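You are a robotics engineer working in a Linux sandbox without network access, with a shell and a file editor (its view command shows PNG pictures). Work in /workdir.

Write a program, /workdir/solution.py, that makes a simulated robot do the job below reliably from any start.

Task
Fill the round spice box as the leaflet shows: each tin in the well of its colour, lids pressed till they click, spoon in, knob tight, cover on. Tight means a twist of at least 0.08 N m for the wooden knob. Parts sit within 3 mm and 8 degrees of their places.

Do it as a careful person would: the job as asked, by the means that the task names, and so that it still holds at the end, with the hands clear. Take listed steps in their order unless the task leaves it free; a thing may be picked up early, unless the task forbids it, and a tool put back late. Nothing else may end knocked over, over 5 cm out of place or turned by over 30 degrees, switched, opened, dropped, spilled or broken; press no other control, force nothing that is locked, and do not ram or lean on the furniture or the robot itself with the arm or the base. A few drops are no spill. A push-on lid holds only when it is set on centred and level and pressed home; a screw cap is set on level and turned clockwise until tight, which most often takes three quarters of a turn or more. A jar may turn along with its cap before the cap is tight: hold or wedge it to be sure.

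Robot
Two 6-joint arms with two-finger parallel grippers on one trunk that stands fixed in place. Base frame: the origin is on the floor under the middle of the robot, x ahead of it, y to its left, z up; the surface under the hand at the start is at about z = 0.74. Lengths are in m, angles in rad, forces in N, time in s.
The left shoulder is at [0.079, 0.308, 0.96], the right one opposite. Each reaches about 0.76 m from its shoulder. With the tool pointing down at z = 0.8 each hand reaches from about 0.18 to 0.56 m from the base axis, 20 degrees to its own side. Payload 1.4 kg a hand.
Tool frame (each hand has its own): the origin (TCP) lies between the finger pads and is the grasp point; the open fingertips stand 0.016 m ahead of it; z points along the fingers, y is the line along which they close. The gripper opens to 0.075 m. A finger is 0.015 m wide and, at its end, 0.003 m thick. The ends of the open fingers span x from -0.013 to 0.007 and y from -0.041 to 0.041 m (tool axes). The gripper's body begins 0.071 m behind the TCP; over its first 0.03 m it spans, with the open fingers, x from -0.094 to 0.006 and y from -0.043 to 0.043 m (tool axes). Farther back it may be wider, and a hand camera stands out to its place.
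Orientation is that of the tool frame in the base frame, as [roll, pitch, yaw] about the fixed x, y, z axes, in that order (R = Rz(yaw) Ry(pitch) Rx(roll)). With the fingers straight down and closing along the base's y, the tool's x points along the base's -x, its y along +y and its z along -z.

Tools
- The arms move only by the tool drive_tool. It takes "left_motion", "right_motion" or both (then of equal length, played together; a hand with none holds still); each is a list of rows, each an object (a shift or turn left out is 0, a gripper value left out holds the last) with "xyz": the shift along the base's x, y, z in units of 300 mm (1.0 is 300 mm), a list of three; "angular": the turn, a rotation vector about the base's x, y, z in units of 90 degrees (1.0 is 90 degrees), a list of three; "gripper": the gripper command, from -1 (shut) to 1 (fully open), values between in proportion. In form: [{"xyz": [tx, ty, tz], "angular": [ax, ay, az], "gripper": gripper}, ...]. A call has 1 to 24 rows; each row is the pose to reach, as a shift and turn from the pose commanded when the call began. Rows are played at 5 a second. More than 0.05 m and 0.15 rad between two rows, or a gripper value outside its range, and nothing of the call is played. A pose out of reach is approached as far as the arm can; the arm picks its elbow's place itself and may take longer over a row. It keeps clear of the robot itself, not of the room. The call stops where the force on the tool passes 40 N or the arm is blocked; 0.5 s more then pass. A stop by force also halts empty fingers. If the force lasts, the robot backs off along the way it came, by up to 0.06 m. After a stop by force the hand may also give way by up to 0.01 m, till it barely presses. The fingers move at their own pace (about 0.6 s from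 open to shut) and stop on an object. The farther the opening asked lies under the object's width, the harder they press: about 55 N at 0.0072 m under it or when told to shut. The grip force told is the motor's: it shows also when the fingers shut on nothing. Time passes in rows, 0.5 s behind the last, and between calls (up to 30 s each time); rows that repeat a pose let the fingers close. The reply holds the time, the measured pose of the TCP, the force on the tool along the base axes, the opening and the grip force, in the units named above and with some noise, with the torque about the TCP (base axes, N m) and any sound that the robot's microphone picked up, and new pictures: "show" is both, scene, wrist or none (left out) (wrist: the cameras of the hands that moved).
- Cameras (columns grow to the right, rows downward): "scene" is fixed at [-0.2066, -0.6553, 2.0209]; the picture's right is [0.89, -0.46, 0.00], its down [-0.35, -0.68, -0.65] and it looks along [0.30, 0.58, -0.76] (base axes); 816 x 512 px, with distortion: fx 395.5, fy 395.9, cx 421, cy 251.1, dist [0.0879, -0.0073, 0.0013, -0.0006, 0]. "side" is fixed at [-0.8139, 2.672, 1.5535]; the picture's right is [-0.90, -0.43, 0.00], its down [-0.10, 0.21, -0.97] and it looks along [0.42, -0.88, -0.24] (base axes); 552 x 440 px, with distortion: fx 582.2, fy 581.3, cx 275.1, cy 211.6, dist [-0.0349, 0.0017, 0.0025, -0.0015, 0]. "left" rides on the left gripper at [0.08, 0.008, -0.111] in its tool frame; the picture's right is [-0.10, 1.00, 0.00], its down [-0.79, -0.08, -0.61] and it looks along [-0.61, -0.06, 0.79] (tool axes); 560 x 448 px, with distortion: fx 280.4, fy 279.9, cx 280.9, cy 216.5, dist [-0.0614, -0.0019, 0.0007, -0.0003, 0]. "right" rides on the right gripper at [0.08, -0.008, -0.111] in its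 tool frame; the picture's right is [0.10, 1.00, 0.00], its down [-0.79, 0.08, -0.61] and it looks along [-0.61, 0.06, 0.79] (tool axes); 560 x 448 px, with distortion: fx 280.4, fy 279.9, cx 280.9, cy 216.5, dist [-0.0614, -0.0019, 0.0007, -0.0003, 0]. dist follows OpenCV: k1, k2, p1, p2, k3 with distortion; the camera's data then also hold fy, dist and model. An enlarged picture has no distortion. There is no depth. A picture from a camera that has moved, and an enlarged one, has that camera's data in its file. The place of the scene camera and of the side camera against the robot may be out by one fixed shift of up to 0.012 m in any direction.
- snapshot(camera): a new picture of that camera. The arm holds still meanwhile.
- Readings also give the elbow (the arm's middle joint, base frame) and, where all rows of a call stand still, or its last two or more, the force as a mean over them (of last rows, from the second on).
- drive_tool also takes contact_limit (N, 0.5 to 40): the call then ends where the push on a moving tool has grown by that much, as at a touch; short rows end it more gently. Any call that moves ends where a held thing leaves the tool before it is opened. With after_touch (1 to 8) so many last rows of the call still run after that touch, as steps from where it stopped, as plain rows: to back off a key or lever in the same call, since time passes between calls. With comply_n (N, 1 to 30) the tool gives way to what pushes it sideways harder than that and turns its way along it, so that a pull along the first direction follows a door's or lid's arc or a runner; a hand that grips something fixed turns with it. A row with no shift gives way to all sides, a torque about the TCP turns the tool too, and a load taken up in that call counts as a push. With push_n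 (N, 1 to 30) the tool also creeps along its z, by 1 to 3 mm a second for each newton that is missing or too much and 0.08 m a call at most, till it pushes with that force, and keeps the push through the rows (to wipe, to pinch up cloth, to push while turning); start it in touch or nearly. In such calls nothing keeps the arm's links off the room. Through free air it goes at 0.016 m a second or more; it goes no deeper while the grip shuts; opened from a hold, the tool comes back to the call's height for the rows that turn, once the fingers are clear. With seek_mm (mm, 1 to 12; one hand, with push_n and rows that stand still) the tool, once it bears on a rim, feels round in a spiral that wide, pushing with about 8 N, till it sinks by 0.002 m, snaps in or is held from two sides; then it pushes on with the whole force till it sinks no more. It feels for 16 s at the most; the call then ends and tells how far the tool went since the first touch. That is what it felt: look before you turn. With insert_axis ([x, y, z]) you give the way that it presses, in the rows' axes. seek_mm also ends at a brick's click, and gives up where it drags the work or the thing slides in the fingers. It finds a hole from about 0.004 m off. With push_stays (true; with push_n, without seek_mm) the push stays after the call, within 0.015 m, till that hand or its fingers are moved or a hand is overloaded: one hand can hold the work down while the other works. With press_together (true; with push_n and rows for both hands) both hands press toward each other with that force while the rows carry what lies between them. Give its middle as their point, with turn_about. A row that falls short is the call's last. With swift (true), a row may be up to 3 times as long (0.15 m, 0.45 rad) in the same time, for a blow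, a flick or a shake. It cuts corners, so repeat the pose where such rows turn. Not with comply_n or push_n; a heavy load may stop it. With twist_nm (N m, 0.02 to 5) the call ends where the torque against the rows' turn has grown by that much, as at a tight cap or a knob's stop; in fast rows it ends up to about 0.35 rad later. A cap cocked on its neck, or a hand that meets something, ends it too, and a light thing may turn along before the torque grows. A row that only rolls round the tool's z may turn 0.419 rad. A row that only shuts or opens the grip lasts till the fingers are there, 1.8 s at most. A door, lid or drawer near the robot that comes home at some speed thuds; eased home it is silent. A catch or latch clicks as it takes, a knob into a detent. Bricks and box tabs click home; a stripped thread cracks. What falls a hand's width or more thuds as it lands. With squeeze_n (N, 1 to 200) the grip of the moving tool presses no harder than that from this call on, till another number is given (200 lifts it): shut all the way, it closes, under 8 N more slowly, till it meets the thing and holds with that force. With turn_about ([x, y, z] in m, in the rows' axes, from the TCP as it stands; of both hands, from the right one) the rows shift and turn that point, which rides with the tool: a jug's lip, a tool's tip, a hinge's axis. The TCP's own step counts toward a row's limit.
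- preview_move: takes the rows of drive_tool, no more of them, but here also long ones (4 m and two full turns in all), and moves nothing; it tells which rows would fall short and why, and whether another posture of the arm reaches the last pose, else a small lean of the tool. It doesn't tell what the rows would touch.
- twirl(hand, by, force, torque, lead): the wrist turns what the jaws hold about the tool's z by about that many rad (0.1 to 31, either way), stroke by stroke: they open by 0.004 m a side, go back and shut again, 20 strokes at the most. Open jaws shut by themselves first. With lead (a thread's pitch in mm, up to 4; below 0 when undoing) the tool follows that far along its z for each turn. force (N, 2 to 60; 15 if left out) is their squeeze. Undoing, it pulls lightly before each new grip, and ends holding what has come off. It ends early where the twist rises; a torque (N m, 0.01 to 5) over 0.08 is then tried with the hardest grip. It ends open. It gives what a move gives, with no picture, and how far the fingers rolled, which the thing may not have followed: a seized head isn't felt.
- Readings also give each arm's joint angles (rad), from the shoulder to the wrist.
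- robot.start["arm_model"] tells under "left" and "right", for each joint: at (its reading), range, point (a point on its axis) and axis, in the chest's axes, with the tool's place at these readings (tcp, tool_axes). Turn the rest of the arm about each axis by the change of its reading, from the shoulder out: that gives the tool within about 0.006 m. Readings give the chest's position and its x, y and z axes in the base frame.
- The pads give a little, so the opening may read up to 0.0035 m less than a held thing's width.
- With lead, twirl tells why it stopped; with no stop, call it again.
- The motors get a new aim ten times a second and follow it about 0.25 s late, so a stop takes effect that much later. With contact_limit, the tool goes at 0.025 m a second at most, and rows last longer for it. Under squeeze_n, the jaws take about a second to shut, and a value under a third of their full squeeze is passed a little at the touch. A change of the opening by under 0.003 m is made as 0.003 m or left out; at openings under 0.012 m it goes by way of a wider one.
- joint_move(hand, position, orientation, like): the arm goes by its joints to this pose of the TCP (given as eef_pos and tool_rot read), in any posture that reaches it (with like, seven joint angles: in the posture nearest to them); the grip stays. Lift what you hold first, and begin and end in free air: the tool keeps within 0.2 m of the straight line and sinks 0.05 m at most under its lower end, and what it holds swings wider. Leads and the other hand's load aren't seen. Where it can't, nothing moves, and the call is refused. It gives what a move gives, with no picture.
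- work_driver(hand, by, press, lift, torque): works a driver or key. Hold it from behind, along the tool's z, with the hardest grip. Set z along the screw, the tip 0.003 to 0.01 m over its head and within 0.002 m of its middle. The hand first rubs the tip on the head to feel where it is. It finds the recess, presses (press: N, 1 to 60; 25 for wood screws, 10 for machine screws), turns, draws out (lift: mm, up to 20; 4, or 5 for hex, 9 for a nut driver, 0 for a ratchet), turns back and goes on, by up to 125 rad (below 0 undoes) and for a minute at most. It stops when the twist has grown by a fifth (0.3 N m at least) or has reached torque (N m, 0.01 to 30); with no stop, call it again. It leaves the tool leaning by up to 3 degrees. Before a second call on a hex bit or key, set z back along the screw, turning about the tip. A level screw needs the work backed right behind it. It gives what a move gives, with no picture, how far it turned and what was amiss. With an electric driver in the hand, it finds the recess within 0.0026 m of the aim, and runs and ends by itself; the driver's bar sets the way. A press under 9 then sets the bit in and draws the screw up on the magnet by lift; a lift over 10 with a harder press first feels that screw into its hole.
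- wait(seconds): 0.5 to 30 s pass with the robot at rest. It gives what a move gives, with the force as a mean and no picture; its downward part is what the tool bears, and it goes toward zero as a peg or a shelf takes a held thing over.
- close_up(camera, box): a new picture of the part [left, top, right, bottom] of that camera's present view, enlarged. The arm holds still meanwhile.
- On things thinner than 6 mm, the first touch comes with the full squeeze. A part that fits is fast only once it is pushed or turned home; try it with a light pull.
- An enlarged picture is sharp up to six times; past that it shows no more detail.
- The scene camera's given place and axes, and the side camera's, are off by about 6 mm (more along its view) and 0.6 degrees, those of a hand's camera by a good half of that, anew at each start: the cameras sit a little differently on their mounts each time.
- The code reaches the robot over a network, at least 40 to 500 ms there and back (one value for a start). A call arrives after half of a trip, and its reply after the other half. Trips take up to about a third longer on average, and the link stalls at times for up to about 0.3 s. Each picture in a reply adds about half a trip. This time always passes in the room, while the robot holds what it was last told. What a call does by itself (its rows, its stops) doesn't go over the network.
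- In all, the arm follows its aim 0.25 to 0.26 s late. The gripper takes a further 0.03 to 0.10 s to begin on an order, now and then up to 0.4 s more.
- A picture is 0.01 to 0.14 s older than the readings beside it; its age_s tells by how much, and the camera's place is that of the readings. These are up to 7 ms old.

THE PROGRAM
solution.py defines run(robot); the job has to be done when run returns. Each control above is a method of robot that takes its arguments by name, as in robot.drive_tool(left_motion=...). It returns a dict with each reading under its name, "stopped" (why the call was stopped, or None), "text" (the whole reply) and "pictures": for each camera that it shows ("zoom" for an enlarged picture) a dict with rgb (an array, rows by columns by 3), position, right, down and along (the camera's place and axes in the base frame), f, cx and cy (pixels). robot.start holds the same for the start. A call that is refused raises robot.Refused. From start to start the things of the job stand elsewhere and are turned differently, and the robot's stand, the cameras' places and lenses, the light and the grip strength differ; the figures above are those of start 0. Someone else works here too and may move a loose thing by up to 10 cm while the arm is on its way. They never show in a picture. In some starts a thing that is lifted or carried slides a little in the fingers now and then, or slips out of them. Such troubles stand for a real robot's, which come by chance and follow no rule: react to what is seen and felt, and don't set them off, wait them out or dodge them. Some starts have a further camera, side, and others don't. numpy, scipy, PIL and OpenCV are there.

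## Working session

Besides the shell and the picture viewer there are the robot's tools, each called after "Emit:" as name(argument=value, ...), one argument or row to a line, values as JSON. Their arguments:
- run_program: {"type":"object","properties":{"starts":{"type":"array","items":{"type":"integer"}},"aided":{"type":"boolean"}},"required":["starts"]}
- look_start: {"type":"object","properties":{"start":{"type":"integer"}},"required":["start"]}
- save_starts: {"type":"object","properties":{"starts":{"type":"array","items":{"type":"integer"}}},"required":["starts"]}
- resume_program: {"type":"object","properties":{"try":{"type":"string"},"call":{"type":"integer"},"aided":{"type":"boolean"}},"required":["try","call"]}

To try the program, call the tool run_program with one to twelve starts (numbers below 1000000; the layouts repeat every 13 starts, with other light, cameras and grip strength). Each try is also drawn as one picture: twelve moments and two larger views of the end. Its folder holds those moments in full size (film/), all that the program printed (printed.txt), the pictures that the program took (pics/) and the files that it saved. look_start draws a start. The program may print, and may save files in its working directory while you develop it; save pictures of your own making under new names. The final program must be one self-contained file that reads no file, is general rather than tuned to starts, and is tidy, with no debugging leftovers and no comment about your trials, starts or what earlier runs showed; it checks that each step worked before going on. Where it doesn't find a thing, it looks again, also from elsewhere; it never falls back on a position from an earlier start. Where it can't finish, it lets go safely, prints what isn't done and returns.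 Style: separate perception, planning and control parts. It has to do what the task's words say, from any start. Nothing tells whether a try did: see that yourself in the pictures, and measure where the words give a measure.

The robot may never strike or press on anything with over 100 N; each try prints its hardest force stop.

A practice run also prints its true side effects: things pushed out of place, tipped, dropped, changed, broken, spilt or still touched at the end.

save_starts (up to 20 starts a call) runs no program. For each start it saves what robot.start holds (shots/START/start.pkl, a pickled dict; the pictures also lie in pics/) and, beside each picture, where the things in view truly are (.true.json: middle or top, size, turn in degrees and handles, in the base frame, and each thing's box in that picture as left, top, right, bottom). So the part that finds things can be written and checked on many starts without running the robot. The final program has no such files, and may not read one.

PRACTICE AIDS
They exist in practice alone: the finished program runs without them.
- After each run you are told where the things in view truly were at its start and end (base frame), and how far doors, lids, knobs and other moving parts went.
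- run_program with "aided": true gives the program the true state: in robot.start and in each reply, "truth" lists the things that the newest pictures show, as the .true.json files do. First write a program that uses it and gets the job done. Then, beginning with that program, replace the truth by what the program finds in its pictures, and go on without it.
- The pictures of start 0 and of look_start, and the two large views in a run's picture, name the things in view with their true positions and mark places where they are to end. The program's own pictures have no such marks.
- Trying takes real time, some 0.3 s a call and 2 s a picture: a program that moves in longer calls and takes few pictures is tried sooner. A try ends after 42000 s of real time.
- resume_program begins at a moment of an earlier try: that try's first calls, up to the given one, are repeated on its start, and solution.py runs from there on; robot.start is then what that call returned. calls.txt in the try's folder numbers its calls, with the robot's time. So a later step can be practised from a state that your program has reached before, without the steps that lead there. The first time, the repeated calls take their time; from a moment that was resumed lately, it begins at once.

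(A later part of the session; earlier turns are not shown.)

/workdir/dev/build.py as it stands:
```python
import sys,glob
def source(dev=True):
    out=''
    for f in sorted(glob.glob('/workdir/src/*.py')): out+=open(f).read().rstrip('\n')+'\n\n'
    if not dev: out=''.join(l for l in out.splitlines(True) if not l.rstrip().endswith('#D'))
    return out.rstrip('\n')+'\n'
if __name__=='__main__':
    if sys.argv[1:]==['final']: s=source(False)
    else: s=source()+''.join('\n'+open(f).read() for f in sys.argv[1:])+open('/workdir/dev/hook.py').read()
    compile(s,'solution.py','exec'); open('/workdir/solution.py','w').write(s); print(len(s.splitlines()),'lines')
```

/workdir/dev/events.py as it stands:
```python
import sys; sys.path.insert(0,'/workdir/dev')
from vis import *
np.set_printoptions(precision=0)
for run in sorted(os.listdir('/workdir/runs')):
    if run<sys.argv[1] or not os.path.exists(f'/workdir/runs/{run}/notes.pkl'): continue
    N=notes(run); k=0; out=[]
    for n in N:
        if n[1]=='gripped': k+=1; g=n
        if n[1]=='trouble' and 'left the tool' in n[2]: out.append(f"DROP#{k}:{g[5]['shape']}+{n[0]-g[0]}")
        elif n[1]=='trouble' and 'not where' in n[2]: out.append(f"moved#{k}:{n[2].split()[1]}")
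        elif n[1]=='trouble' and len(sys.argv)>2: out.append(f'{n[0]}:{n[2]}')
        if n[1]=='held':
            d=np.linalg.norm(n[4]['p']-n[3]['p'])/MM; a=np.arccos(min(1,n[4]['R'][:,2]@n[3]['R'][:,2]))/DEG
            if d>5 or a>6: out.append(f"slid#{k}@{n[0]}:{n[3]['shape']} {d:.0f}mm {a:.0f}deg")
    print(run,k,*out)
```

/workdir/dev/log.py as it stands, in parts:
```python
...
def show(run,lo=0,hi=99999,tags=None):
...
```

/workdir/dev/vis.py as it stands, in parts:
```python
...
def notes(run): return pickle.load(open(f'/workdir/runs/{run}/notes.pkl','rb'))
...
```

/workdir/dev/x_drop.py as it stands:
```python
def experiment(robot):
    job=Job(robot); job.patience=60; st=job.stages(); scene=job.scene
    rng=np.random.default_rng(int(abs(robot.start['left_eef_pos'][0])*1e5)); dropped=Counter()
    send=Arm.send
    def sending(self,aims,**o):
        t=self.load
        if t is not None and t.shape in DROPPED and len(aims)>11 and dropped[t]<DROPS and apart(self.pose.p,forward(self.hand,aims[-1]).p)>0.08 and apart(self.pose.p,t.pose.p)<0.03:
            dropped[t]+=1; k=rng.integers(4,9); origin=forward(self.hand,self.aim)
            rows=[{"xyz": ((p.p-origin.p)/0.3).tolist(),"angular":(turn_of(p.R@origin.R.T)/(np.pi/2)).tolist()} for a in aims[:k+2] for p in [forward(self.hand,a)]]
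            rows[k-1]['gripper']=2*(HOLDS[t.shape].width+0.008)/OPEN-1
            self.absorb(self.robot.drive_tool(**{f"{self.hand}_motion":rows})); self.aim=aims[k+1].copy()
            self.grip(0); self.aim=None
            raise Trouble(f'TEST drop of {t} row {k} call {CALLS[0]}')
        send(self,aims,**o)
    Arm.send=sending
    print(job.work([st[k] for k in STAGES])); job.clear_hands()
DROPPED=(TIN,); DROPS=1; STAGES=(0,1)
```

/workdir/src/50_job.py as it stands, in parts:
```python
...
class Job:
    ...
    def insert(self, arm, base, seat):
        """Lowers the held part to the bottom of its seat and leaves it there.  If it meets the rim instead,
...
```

```bash
cd /workdir && python dev/events.py 038 1; python dev/spoons.py 038; python - <<'E'
import sys; sys.path.insert(0,'/workdir/dev')
from log import *
for r in ('038_start188','038_start191'):
    for n in notes(r):
        if n[1]=='trouble': show(r,n[0]-9,n[0]+9)
        if n[1]=='stopped': print([l for l in n[4].split('\n') if not l.startswith(('left','chest','time'))])
E
```

```text
038_start187 27
038_start188 27 slid#4@149:tin 6mm 1deg 168:the right arm stopped: out of reach
038_start189 28
038_start190 29
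038_start191 30 144:the fingers did not close on the cumin
038_start192 27 moved#4:chili
038_start193 28 moved#7:coriander
038_start194 27 moved#6:coriander
8_187 tilt  7 pre [ 2.8 -0.8 28.9] dip [-1.1  0.7 19.2] in [-0.3 -0.4  0.4] [-0.1  0. ] m 0.88
8_188 tilt 12 pre [ 0.7 -0.7 27.5] dip [ 0.2  0.6 18.1] in [ 0.9 -0.5 -1.4] [ 0.  -0.1] m 0.60
8_189 tilt 14 pre [ 1.2 -0.6 26.3] dip [ 0.2  1.5 20.2] in [ 0.5 -0.3 -0.2] [-0.1  0.2] m 0.75
8_190 tilt  8 pre [ 2.  -1.9 30. ] dip [-0.6  1.3 17.7] in [-0.4 -0.4  0.6] [-0.  -0.2] m 0.73
8_191 tilt 22 pre [ 1.9 -1.2 30.8] dip [-0.8  0.9 20.4] in [ 1.9 -1.  -1.9] [-0.2  0.2] m 0.73
8_192 tilt  9 pre [ 0.4 -1.3 26.2] dip [-1.6  0.5 19.3] in [-0.3  1.2 -2. ] [-0.  -0.5] m 0.66
8_193 tilt  8 pre [ 0.6 -2.4 28.7] dip [-1.1  1.  20.6] in [-0.1 -0.4 -1.6] [-0.2 -0.1] m 0.76
8_194 tilt  2 pre [ 1.9 -2.4 29.4] dip [-0.4  1.4 18.6] in [ 0.3  0.  -0.6] [ 0.1 -0.3] m 0.72
['right_eef_pos: [0.2218, 0.1665, 0.8057]', 'right_tool_rot: [-3.117, 0.251, -1.545]', 'right_contact_force: [1.5, -0.1, -1.4]', 'right_moment: [0.01, -0.06, -0.02]', 'right_gripper_width: 0.0657', 'right_gripper_force: 0.0', 'right_joint angles: [1.246, 0.935, 0.0, 1.147, 0.817, 1.508, -0.34]', 'right_elbow: [0.1339, -0.0799, 1.1169]', "right hand out of reach, approached as far as the arm can: row 7 (row 7: the arm would meet the robot's body; short by 0.005 m and 0.0 rad)", "right joints allow a turn about the tool's z of: [2.443, 0.0]"]
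161 base box m 0.84 n 907 d [-0.1 -1.   0.5] lean [-0.4 -0.1]
161 seated cumin m 0.89 n 157 d [0.5 0.7 0. ] lean [-0.2  0.1]
161 checkpoint 
161 plan chili [242.8 167.1 744.1] right 15 None
167 inspect chili m 0.92 n 187 d [-5.8  0.9  3.3] lean [1.4 0.3]
168 stopped right None
168 trouble the right arm stopped: out of reach
170 plan chili [237.  168.  747.4] right 8 None
172 inspect chili m 0.94 n 186 d [ 2.8 -1.2 -0.2] lean [0.8 0.4]
173 correct right [-0.3  0.8  2.6  0.2 -0.2 -0. ]
174 jog [ 0.   -0.3   0.    0.   -0.18 -0.12] -> [ 0.17 -0.43  1.12 -0.4  -0.05 -0.09]
174 correct right [ 2.2  2.8  3.8  0.4 -0.4 -0.3]
175 jog [ 0.   -0.47  0.   -0.41  0.31  0.  ] -> [-0.11 -0.7  -0.12 -0.09  0.37  0.06]
175 correct right [-0.9  0.5 -2.5 -0.3  0.3 -0.1]
176 jog [ 0.    0.3   0.   -0.22 -0.28  0.12] -> [ 0.07 -0.07  0.02 -0.32 -0.47  0.21]
176 correct right [ 0.6 -1.8 -3.  -0.8  0.  -0. ]
177 jog [ 0.    0.36  0.    0.    0.31 -0.29] -> [ 0.01  0.54 -0.12  0.    0.55 -0.35]
136 base box m 0.71 n 928 d [ 0.1 -0.4  1.1] lean [-0.4 -0.2]
136 seated salt m 0.94 n 154 d [-0.1  0.1  0.6] lean [ 0.  -0.3]
136 checkpoint 
136 plan cumin [735.6 361.7 738.3] left 59 [571.3 431.9 744.2]
139 inspect cumin m 0.84 n 207 d [ 5.1 -2.8 14.6] lean [ 0.4 -0.8]
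140 correct left [ 6.4 -2.6  9.  -0.  -1.4 -0.2]
141 jog [ 0.   -0.21  0.   -1.5   0.95  0.  ] -> [ 0.02 -0.1   0.99 -3.1   1.01 -0.13]
141 correct left [ 2.  -0.6  5.   0.2  0.8  0.5]
142 jog [ 0.   -0.36  0.   -0.24  0.2  -0.23] -> [ 0.04 -0.5  -0.16  0.21  0.28 -0.17]
142 correct left [ 0.6 -0.4 -1.4  0.4  1.2  0.6]
143 gripped left w 0.0 pinch at [ 2.4 -0.1 40.3] q [11. 71. 55. -4. 27. 17.]
144 trouble the fingers did not close on the cumin
147 plan cumin [740.7 358.9 752.9] left 55 [571.3 431.9 744.2]
149 inspect cumin m 0.92 n 230 d [-10.2   6.6 -10.7] lean [ 0.7 -0.1]
150 correct left [-0.6  1.7  0.1  0.1  0.2  0.2]
151 gripped left w 49.0 pinch at [ 0.5 -1.3 33.9] q [11. 72. 50.  7. 25. 19.]
```

View /workdir/runs/038_start191/film.png

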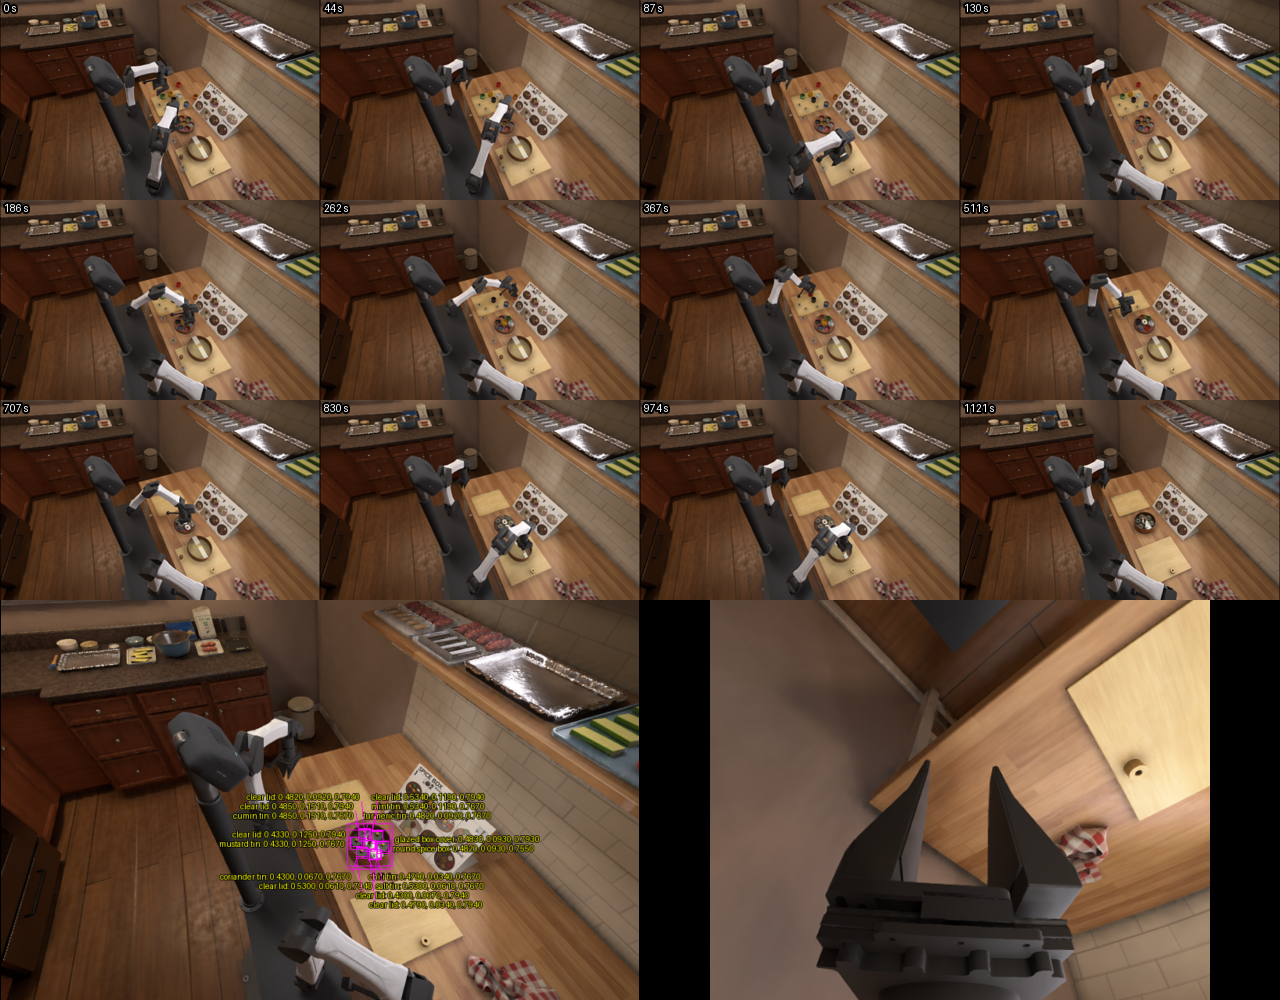

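```bash
cd /workdir && python dev/build.py dev/x_drop.py
```

```text
2342 lines
```

Emit:
run_program(
  starts=[4,5,19,2,9,11],
)

```text
start 4: the program ran to its end; ended at 2186 s after 1037 calls; force stops 0; side effects: none; picture: runs/039_start4/film.png
truly, at the start (base frame, m): round spice box middle [0.435, 0.022, 0.755], turned -87.0 degrees; turmeric tin middle [0.455, 0.409, 0.765], turned -87.0 degrees; chili tin middle [0.447, 0.248, 0.765], turned 167.0 degrees; salt tin middle [0.373, 0.335, 0.765], turned -103.0 degrees; mint tin middle [0.551, 0.265, 0.765], turned -96.0 degrees; cumin tin middle [0.537, 0.331, 0.765], turned -87.0 degrees; mustard tin middle [0.459, 0.327, 0.765], turned -87.0 degrees; coriander tin middle [0.407, 0.56, 0.761], turned 117.0 degrees; spice spoon middle [0.432, -0.364, 0.777], turned -91.0 degrees; glazed box cover middle [0.474, -0.229, 0.779], turned -91.0 degrees; clear lid middle [0.63, 0.46, 0.751], turned 1.0 degrees; clear lid middle [0.271, -0.015, 0.751], turned 24.0 degrees; clear lid middle [0.543, 0.4, 0.755], turned -73.0 degrees; clear lid middle [0.232, 0.323, 0.753], turned 29.0 degrees; clear lid middle [0.281, 0.094, 0.751], turned 75.0 degrees; clear lid middle [0.265, -0.16, 0.759], turned 179.0 degrees
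truly, at the end (base frame, m): round spice box middle [0.435, 0.022, 0.755], turned -87.0 degrees; turmeric tin middle [0.435, 0.022, 0.767], turned -173.0 degrees; chili tin middle [0.439, -0.036, 0.767], turned -84.0 degrees; salt tin middle [0.487, -0.004, 0.767], turned -143.0 degrees; mint tin middle [0.483, 0.054, 0.767], turned -78.0 degrees; cumin tin middle [0.432, 0.08, 0.767], turned -151.0 degrees; mustard tin middle [0.383, 0.048, 0.767], turned -27.0 degrees; coriander tin middle [0.387, -0.01, 0.767], turned -35.0 degrees; spice spoon middle [0.432, -0.364, 0.777], turned -91.0 degrees; glazed box cover middle [0.474, -0.229, 0.779], turned -91.0 degrees; clear lid middle [0.63, 0.46, 0.751], turned 1.0 degrees; clear lid middle [0.271, -0.015, 0.751], turned 24.0 degrees; clear lid middle [0.543, 0.4, 0.755], turned -73.0 degrees; clear lid middle [0.232, 0.323, 0.753], turned 29.0 degrees; clear lid middle [0.281, 0.094, 0.751], turned 75.0 degrees; clear lid middle [0.265, -0.16, 0.759], turned 179.0 degrees
Trouble: TEST drop of turmeric row 5 call 88.
Trouble: TEST drop of mint row 7 call 124.
Trouble: TEST drop of salt row 8 call 165.
Trouble: TEST drop of cumin row 6 call 209.
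Trouble: TEST drop of chili row 7 call 244.
Trouble: no chili is to be seen.
Trouble: no chili is to be seen.
Trouble: no chili is to be seen.
Trouble: TEST drop of mustard row 8 call 921.
Trouble: TEST drop of coriander row 8 call 965.
[]
calls 1037 real s 3369 cpu 1196

start 5: the program ran to its end; ended at 2777 s after 1351 calls; force stops 0; side effects: none; picture: runs/039_start5/film.png
truly, at the start (base frame, m): round spice box middle [0.465, 0.037, 0.755], turned -113.0 degrees; turmeric tin middle [0.455, 0.4, 0.765], turned -88.0 degrees; chili tin middle [0.377, 0.396, 0.765], turned -88.0 degrees; salt tin middle [0.498, 0.509, 0.761], turned 126.0 degrees; mint tin middle [0.386, 0.225, 0.765], turned -2.0 degrees; cumin tin middle [0.537, 0.321, 0.765], turned -88.0 degrees; mustard tin middle [0.459, 0.318, 0.765], turned -88.0 degrees; coriander tin middle [0.235, 0.182, 0.761], turned -67.0 degrees; spice spoon middle [0.429, -0.36, 0.777], turned -86.0 degrees; glazed box cover middle [0.46, -0.223, 0.779], turned -86.0 degrees; clear lid middle [0.588, 0.474, 0.753], turned 11.0 degrees; clear lid middle [0.412, 0.565, 0.751], turned -142.0 degrees; clear lid middle [0.3, 0.529, 0.751], turned 143.0 degrees; clear lid middle [0.303, 0.311, 0.755], turned -88.0 degrees; clear lid middle [0.473, 0.237, 0.755], turned -34.0 degrees; clear lid middle [0.261, 0.053, 0.751], turned -148.0 degrees
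truly, at the end (base frame, m): round spice box middle [0.465, 0.037, 0.755], turned -113.0 degrees; turmeric tin middle [0.465, 0.037, 0.767], turned -22.0 degrees; chili tin middle [0.443, -0.018, 0.767], turned -21.0 degrees; salt tin middle [0.5, -0.01, 0.767], turned 58.0 degrees; mint tin middle [0.522, 0.045, 0.767], turned 50.0 degrees; cumin tin middle [0.487, 0.09, 0.767], turned -40.0 degrees; mustard tin middle [0.43, 0.083, 0.767], turned -122.0 degrees; coriander tin middle [0.407, 0.03, 0.767], turned -75.0 degrees; spice spoon middle [0.429, -0.36, 0.777], turned -86.0 degrees; glazed box cover middle [0.46, -0.223, 0.779], turned -86.0 degrees; clear lid middle [0.588, 0.474, 0.753], turned 12.0 degrees; clear lid middle [0.3, 0.529, 0.751], turned 143.0 degrees; clear lid middle [0.303, 0.311, 0.755], turned -88.0 degrees; clear lid middle [0.473, 0.235, 0.755], turned -36.0 degrees; clear lid middle [0.261, 0.053, 0.751], turned -148.0 degrees; clear lid middle [0.381, -0.494, 0.751], turned 99.0 degrees
Trouble: TEST drop of turmeric row 7 call 87.
Trouble: TEST drop of mint row 8 call 145.
Trouble: no mint is to be seen.
Trouble: no mint is to be seen.
Trouble: no mint is to be seen.
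Trouble: TEST drop of salt row 7 call 896.
Trouble: TEST drop of cumin row 8 call 940.
Trouble: TEST drop of chili row 7 call 987.
Trouble: TEST drop of mustard row 6 call 1032.
Trouble: the right arm stopped: out of reach.
Trouble: TEST drop of coriander row 5 call 1096.
Trouble: the fingers did not close on the mint.
Trouble: the fingers did not close on the mint.
Trouble: the mint is not where it was.
[]
calls 1351 real s 4339 cpu 1571

start 19: the program ran to its end; ended at 1685 s after 780 calls; force stops 0; side effects: none; picture: runs/039_start19/film.png
truly, at the start (base frame, m): round spice box middle [0.449, -0.032, 0.755], turned -87.0 degrees; turmeric tin middle [0.458, 0.317, 0.765], turned -90.0 degrees; chili tin middle [0.224, 0.165, 0.761], turned -82.0 degrees; salt tin middle [0.555, 0.271, 0.765], turned -140.0 degrees; mint tin middle [0.252, -0.099, 0.761], turned -31.0 degrees; cumin tin middle [0.558, 0.475, 0.761], turned -137.0 degrees; mustard tin middle [0.458, 0.235, 0.765], turned -90.0 degrees; coriander tin middle [0.536, 0.153, 0.765], turned -90.0 degrees; spice spoon middle [0.424, -0.494, 0.777], turned -87.0 degrees; glazed box cover middle [0.456, -0.357, 0.779], turned -87.0 degrees; clear lid middle [0.38, 0.235, 0.755], turned -90.0 degrees; clear lid middle [0.345, 0.156, 0.755], turned -169.0 degrees; clear lid middle [0.411, 0.388, 0.753], turned 110.0 degrees; clear lid middle [0.302, 0.235, 0.755], turned -90.0 degrees; clear lid middle [0.294, 0.048, 0.751], turned 45.0 degrees; clear lid middle [0.289, -0.412, 0.759], turned 0.0 degrees
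truly, at the end (base frame, m): round spice box middle [0.449, -0.032, 0.755], turned -87.0 degrees; turmeric tin middle [0.449, -0.032, 0.767], turned -127.0 degrees; chili tin middle [0.451, -0.09, 0.767], turned -63.0 degrees; salt tin middle [0.501, -0.059, 0.767], turned 167.0 degrees; mint tin middle [0.498, -0.001, 0.767], turned -51.0 degrees; cumin tin middle [0.447, 0.026, 0.767], turned 94.0 degrees; mustard tin middle [0.397, -0.006, 0.767], turned 175.0 degrees; coriander tin middle [0.399, -0.063, 0.767], turned -118.0 degrees; spice spoon middle [0.424, -0.494, 0.777], turned -87.0 degrees; glazed box cover middle [0.456, -0.357, 0.779], turned -87.0 degrees; clear lid middle [0.381, 0.235, 0.755], turned -90.0 degrees; clear lid middle [0.346, 0.156, 0.755], turned -169.0 degrees; clear lid middle [0.411, 0.388, 0.753], turned 111.0 degrees; clear lid middle [0.303, 0.235, 0.755], turned -90.0 degrees; clear lid middle [0.294, 0.047, 0.751], turned 45.0 degrees; clear lid middle [0.289, -0.412, 0.759], turned 0.0 degrees
Trouble: TEST drop of turmeric row 7 call 93.
Trouble: the fingers did not close on the turmeric.
Trouble: the turmeric is not where it was.
Trouble: TEST drop of mint row 7 call 210.
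Trouble: TEST drop of salt row 5 call 248.
Trouble: TEST drop of cumin row 7 call 288.
Trouble: the right arm stopped: out of reach.
Trouble: TEST drop of chili row 7 call 563.
Trouble: TEST drop of mustard row 7 call 603.
Trouble: TEST drop of coriander row 4 call 745.
[]
calls 780 real s 2448 cpu 672

start 2: the program ran to its end; ended at 1729 s after 897 calls; force stops 0; side effects: none; picture: runs/039_start2/film.png
truly, at the start (base frame, m): round spice box middle [0.531, -0.094, 0.755], turned -113.0 degrees; turmeric tin middle [0.558, 0.317, 0.765], turned -90.0 degrees; chili tin middle [0.473, 0.249, 0.765], turned 98.0 degrees; salt tin middle [0.601, 0.397, 0.761], turned -24.0 degrees; mint tin middle [0.558, 0.153, 0.765], turned -90.0 degrees; cumin tin middle [0.434, 0.463, 0.761], turned 145.0 degrees; mustard tin middle [0.558, 0.235, 0.765], turned -90.0 degrees; coriander tin middle [0.638, 0.177, 0.765], turned 22.0 degrees; spice spoon middle [0.539, -0.48, 0.777], turned -90.0 degrees; glazed box cover middle [0.579, -0.345, 0.779], turned -90.0 degrees; clear lid middle [0.387, 0.335, 0.755], turned -67.0 degrees; clear lid middle [0.352, -0.124, 0.751], turned -84.0 degrees; clear lid middle [0.351, -0.015, 0.751], turned 26.0 degrees; clear lid middle [0.331, 0.199, 0.753], turned -167.0 degrees; clear lid middle [0.482, 0.158, 0.755], turned 109.0 degrees; clear lid middle [0.364, -0.337, 0.759], turned 130.0 degrees
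truly, at the end (base frame, m): round spice box middle [0.531, -0.095, 0.755], turned -113.0 degrees; turmeric tin middle [0.531, -0.095, 0.767], turned -160.0 degrees; chili tin middle [0.488, 0.048, 0.765], turned 5.0 degrees; salt tin middle [0.567, -0.141, 0.767], turned -14.0 degrees; mint tin middle [0.589, -0.087, 0.767], turned -130.0 degrees; cumin tin middle [0.554, -0.041, 0.767], turned 47.0 degrees; mustard tin middle [0.496, -0.049, 0.767], turned -96.0 degrees; coriander tin middle [0.473, -0.102, 0.767], turned 21.0 degrees; glazed box cover middle [0.579, -0.345, 0.779], turned -90.0 degrees; clear lid middle [0.387, 0.335, 0.755], turned -67.0 degrees; clear lid middle [0.352, -0.124, 0.751], turned -84.0 degrees; clear lid middle [0.351, -0.015, 0.751], turned 26.0 degrees; clear lid middle [0.331, 0.199, 0.753], turned -167.0 degrees; clear lid middle [0.482, 0.153, 0.755], turned 109.0 degrees; clear lid middle [0.364, -0.337, 0.759], turned 130.0 degrees; clear lid middle [0.376, -0.518, 0.757], turned -113.0 degrees
Trouble: TEST drop of turmeric row 7 call 96.
Trouble: TEST drop of mint row 8 call 170.
Trouble: TEST drop of salt row 6 call 203.
Trouble: TEST drop of cumin row 5 call 253.
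Trouble: TEST drop of chili row 8 call 296.
Trouble: no room for the right hand with the chili.
Trouble: no room for the left hand with the chili.
Trouble: no room for the right hand with the chili.
Trouble: TEST drop of mustard row 6 call 344.
Trouble: the mustard is not where it was.
Trouble: the mustard is not where it was.
Trouble: the mustard is not where it was.
Trouble: TEST drop of coriander row 4 call 589.
Trouble: no room for the left hand with the chili.
Trouble: no room for the right hand with the chili.
Trouble: no room for the left hand with the chili.
Trouble: no room for the right hand with the chili.
Trouble: the mustard is not where it was.
['the tin of well 6']
calls 897 real s 2654 cpu 864

start 9: the program ran to its end; ended at 757 s after 431 calls; force stops 0; side effects: none; picture: runs/039_start9/film.png
truly, at the start (base frame, m): round spice box middle [0.482, 0.093, 0.755], turned -93.0 degrees; turmeric tin middle [0.508, 0.467, 0.765], turned -90.0 degrees; chili tin middle [0.654, 0.575, 0.761], turned -132.0 degrees; salt tin middle [0.58, 0.414, 0.765], turned -113.0 degrees; mint tin middle [0.421, 0.471, 0.765], turned -8.0 degrees; cumin tin middle [0.736, 0.34, 0.761], turned -4.0 degrees; mustard tin middle [0.508, 0.385, 0.765], turned -90.0 degrees; coriander tin middle [0.6, 0.284, 0.765], turned 27.0 degrees; spice spoon middle [0.489, -0.33, 0.777], turned -90.0 degrees; glazed box cover middle [0.483, -0.156, 0.779], turned 170.0 degrees; clear lid middle [0.393, 0.315, 0.755], turned -18.0 degrees; clear lid middle [0.509, 0.295, 0.755], turned 116.0 degrees; clear lid middle [0.504, 0.58, 0.751], turned 12.0 degrees; clear lid middle [0.352, 0.385, 0.755], turned -90.0 degrees; clear lid middle [0.33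, 0.224, 0.751], turned -76.0 degrees; clear lid middle [0.305, -0.233, 0.759], turned 23.0 degrees
truly, at the end (base frame, m): round spice box middle [0.482, 0.093, 0.755], turned -93.0 degrees; turmeric tin middle [0.482, 0.093, 0.767], turned -132.0 degrees; chili tin middle [0.479, 0.035, 0.767], turned 86.0 degrees; salt tin middle [0.53, 0.061, 0.767], turned 176.0 degrees; mint tin middle [0.534, 0.12, 0.767], turned 72.0 degrees; cumin tin middle [0.485, 0.151, 0.767], turned 2.0 degrees; mustard tin middle [0.433, 0.125, 0.767], turned -117.0 degrees; coriander tin middle [0.431, 0.066, 0.767], turned -34.0 degrees; spice spoon middle [0.489, -0.33, 0.777], turned -90.0 degrees; glazed box cover middle [0.483, -0.156, 0.779], turned 170.0 degrees; clear lid middle [0.393, 0.315, 0.755], turned -18.0 degrees; clear lid middle [0.51, 0.292, 0.755], turned 114.0 degrees; clear lid middle [0.504, 0.58, 0.751], turned 12.0 degrees; clear lid middle [0.352, 0.385, 0.755], turned -90.0 degrees; clear lid middle [0.33, 0.224, 0.751], turned -76.0 degrees; clear lid middle [0.305, -0.233, 0.759], turned 23.0 degrees
Trouble: TEST drop of turmeric row 4 call 94.
Trouble: TEST drop of mint row 7 call 129.
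Trouble: TEST drop of salt row 8 call 190.
Trouble: TEST drop of cumin row 4 call 230.
Trouble: no room for the left hand with the cumin.
Trouble: the cumin or its seat is out of reach.
Trouble: the left arm stopped: stopped in row 6 (left hand): the held thing left the tool; the commanded pose is now the measured one.
Trouble: TEST drop of chili row 5 call 284.
Trouble: the chili is not where it was.
Trouble: TEST drop of mustard row 7 call 331.
Trouble: TEST drop of coriander row 6 call 369.
Trouble: no clear way for the left arm.
[]
calls 431 real s 991 cpu 168

start 11: the program ran to its end; ended at 891 s after 403 calls; force stops 0; side effects: none; picture: runs/039_start11/film.png
truly, at the start (base frame, m): round spice box middle [0.457, -0.053, 0.755], turned -81.0 degrees; turmeric tin middle [0.458, 0.367, 0.765], turned -90.0 degrees; chili tin middle [0.378, 0.461, 0.761], turned -118.0 degrees; salt tin middle [0.497, 0.445, 0.761], turned 9.0 degrees; mint tin middle [0.701, 0.247, 0.761], turned -121.0 degrees; cumin tin middle [0.536, 0.285, 0.765], turned -90.0 degrees; mustard tin middle [0.458, 0.285, 0.765], turned -90.0 degrees; coriander tin middle [0.378, 0.364, 0.765], turned -161.0 degrees; spice spoon middle [0.414, -0.43, 0.777], turned -94.0 degrees; glazed box cover middle [0.463, -0.298, 0.779], turned -94.0 degrees; clear lid middle [0.383, 0.26, 0.755], turned 3.0 degrees; clear lid middle [0.452, 0.183, 0.755], turned -22.0 degrees; clear lid middle [0.232, 0.386, 0.753], turned -132.0 degrees; clear lid middle [0.342, 0.183, 0.755], turned -99.0 degrees; clear lid middle [0.295, 0.075, 0.751], turned -41.0 degrees; clear lid middle [0.349, -0.436, 0.759], turned 172.0 degrees
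truly, at the end (base frame, m): round spice box middle [0.458, -0.054, 0.755], turned -81.0 degrees; turmeric tin middle [0.457, -0.053, 0.767], turned -142.0 degrees; chili tin middle [0.467, -0.111, 0.767], turned 118.0 degrees; salt tin middle [0.512, -0.075, 0.767], turned -76.0 degrees; mint tin middle [0.503, -0.017, 0.767], turned -128.0 degrees; cumin tin middle [0.449, 0.003, 0.767], turned -141.0 degrees; mustard tin middle [0.404, -0.033, 0.767], turned -78.0 degrees; coriander tin middle [0.412, -0.091, 0.767], turned 115.0 degrees; spice spoon middle [0.414, -0.43, 0.777], turned -94.0 degrees; glazed box cover middle [0.463, -0.298, 0.779], turned -94.0 degrees; clear lid middle [0.383, 0.26, 0.755], turned 3.0 degrees; clear lid middle [0.498, 0.202, 0.755], turned -25.0 degrees; clear lid middle [0.231, 0.386, 0.753], turned -132.0 degrees; clear lid middle [0.342, 0.183, 0.755], turned -99.0 degrees; clear lid middle [0.295, 0.075, 0.751], turned -41.0 degrees; clear lid middle [0.349, -0.436, 0.759], turned 172.0 degrees
Trouble: TEST drop of turmeric row 5 call 131.
Trouble: TEST drop of mint row 4 call 181.
Trouble: TEST drop of salt row 8 call 218.
Trouble: TEST drop of cumin row 5 call 253.
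Trouble: TEST drop of chili row 4 call 287.
Trouble: TEST drop of mustard row 6 call 327.
Trouble: TEST drop of coriander row 7 call 372.
[]
calls 403 real s 1120 cpu 154
```

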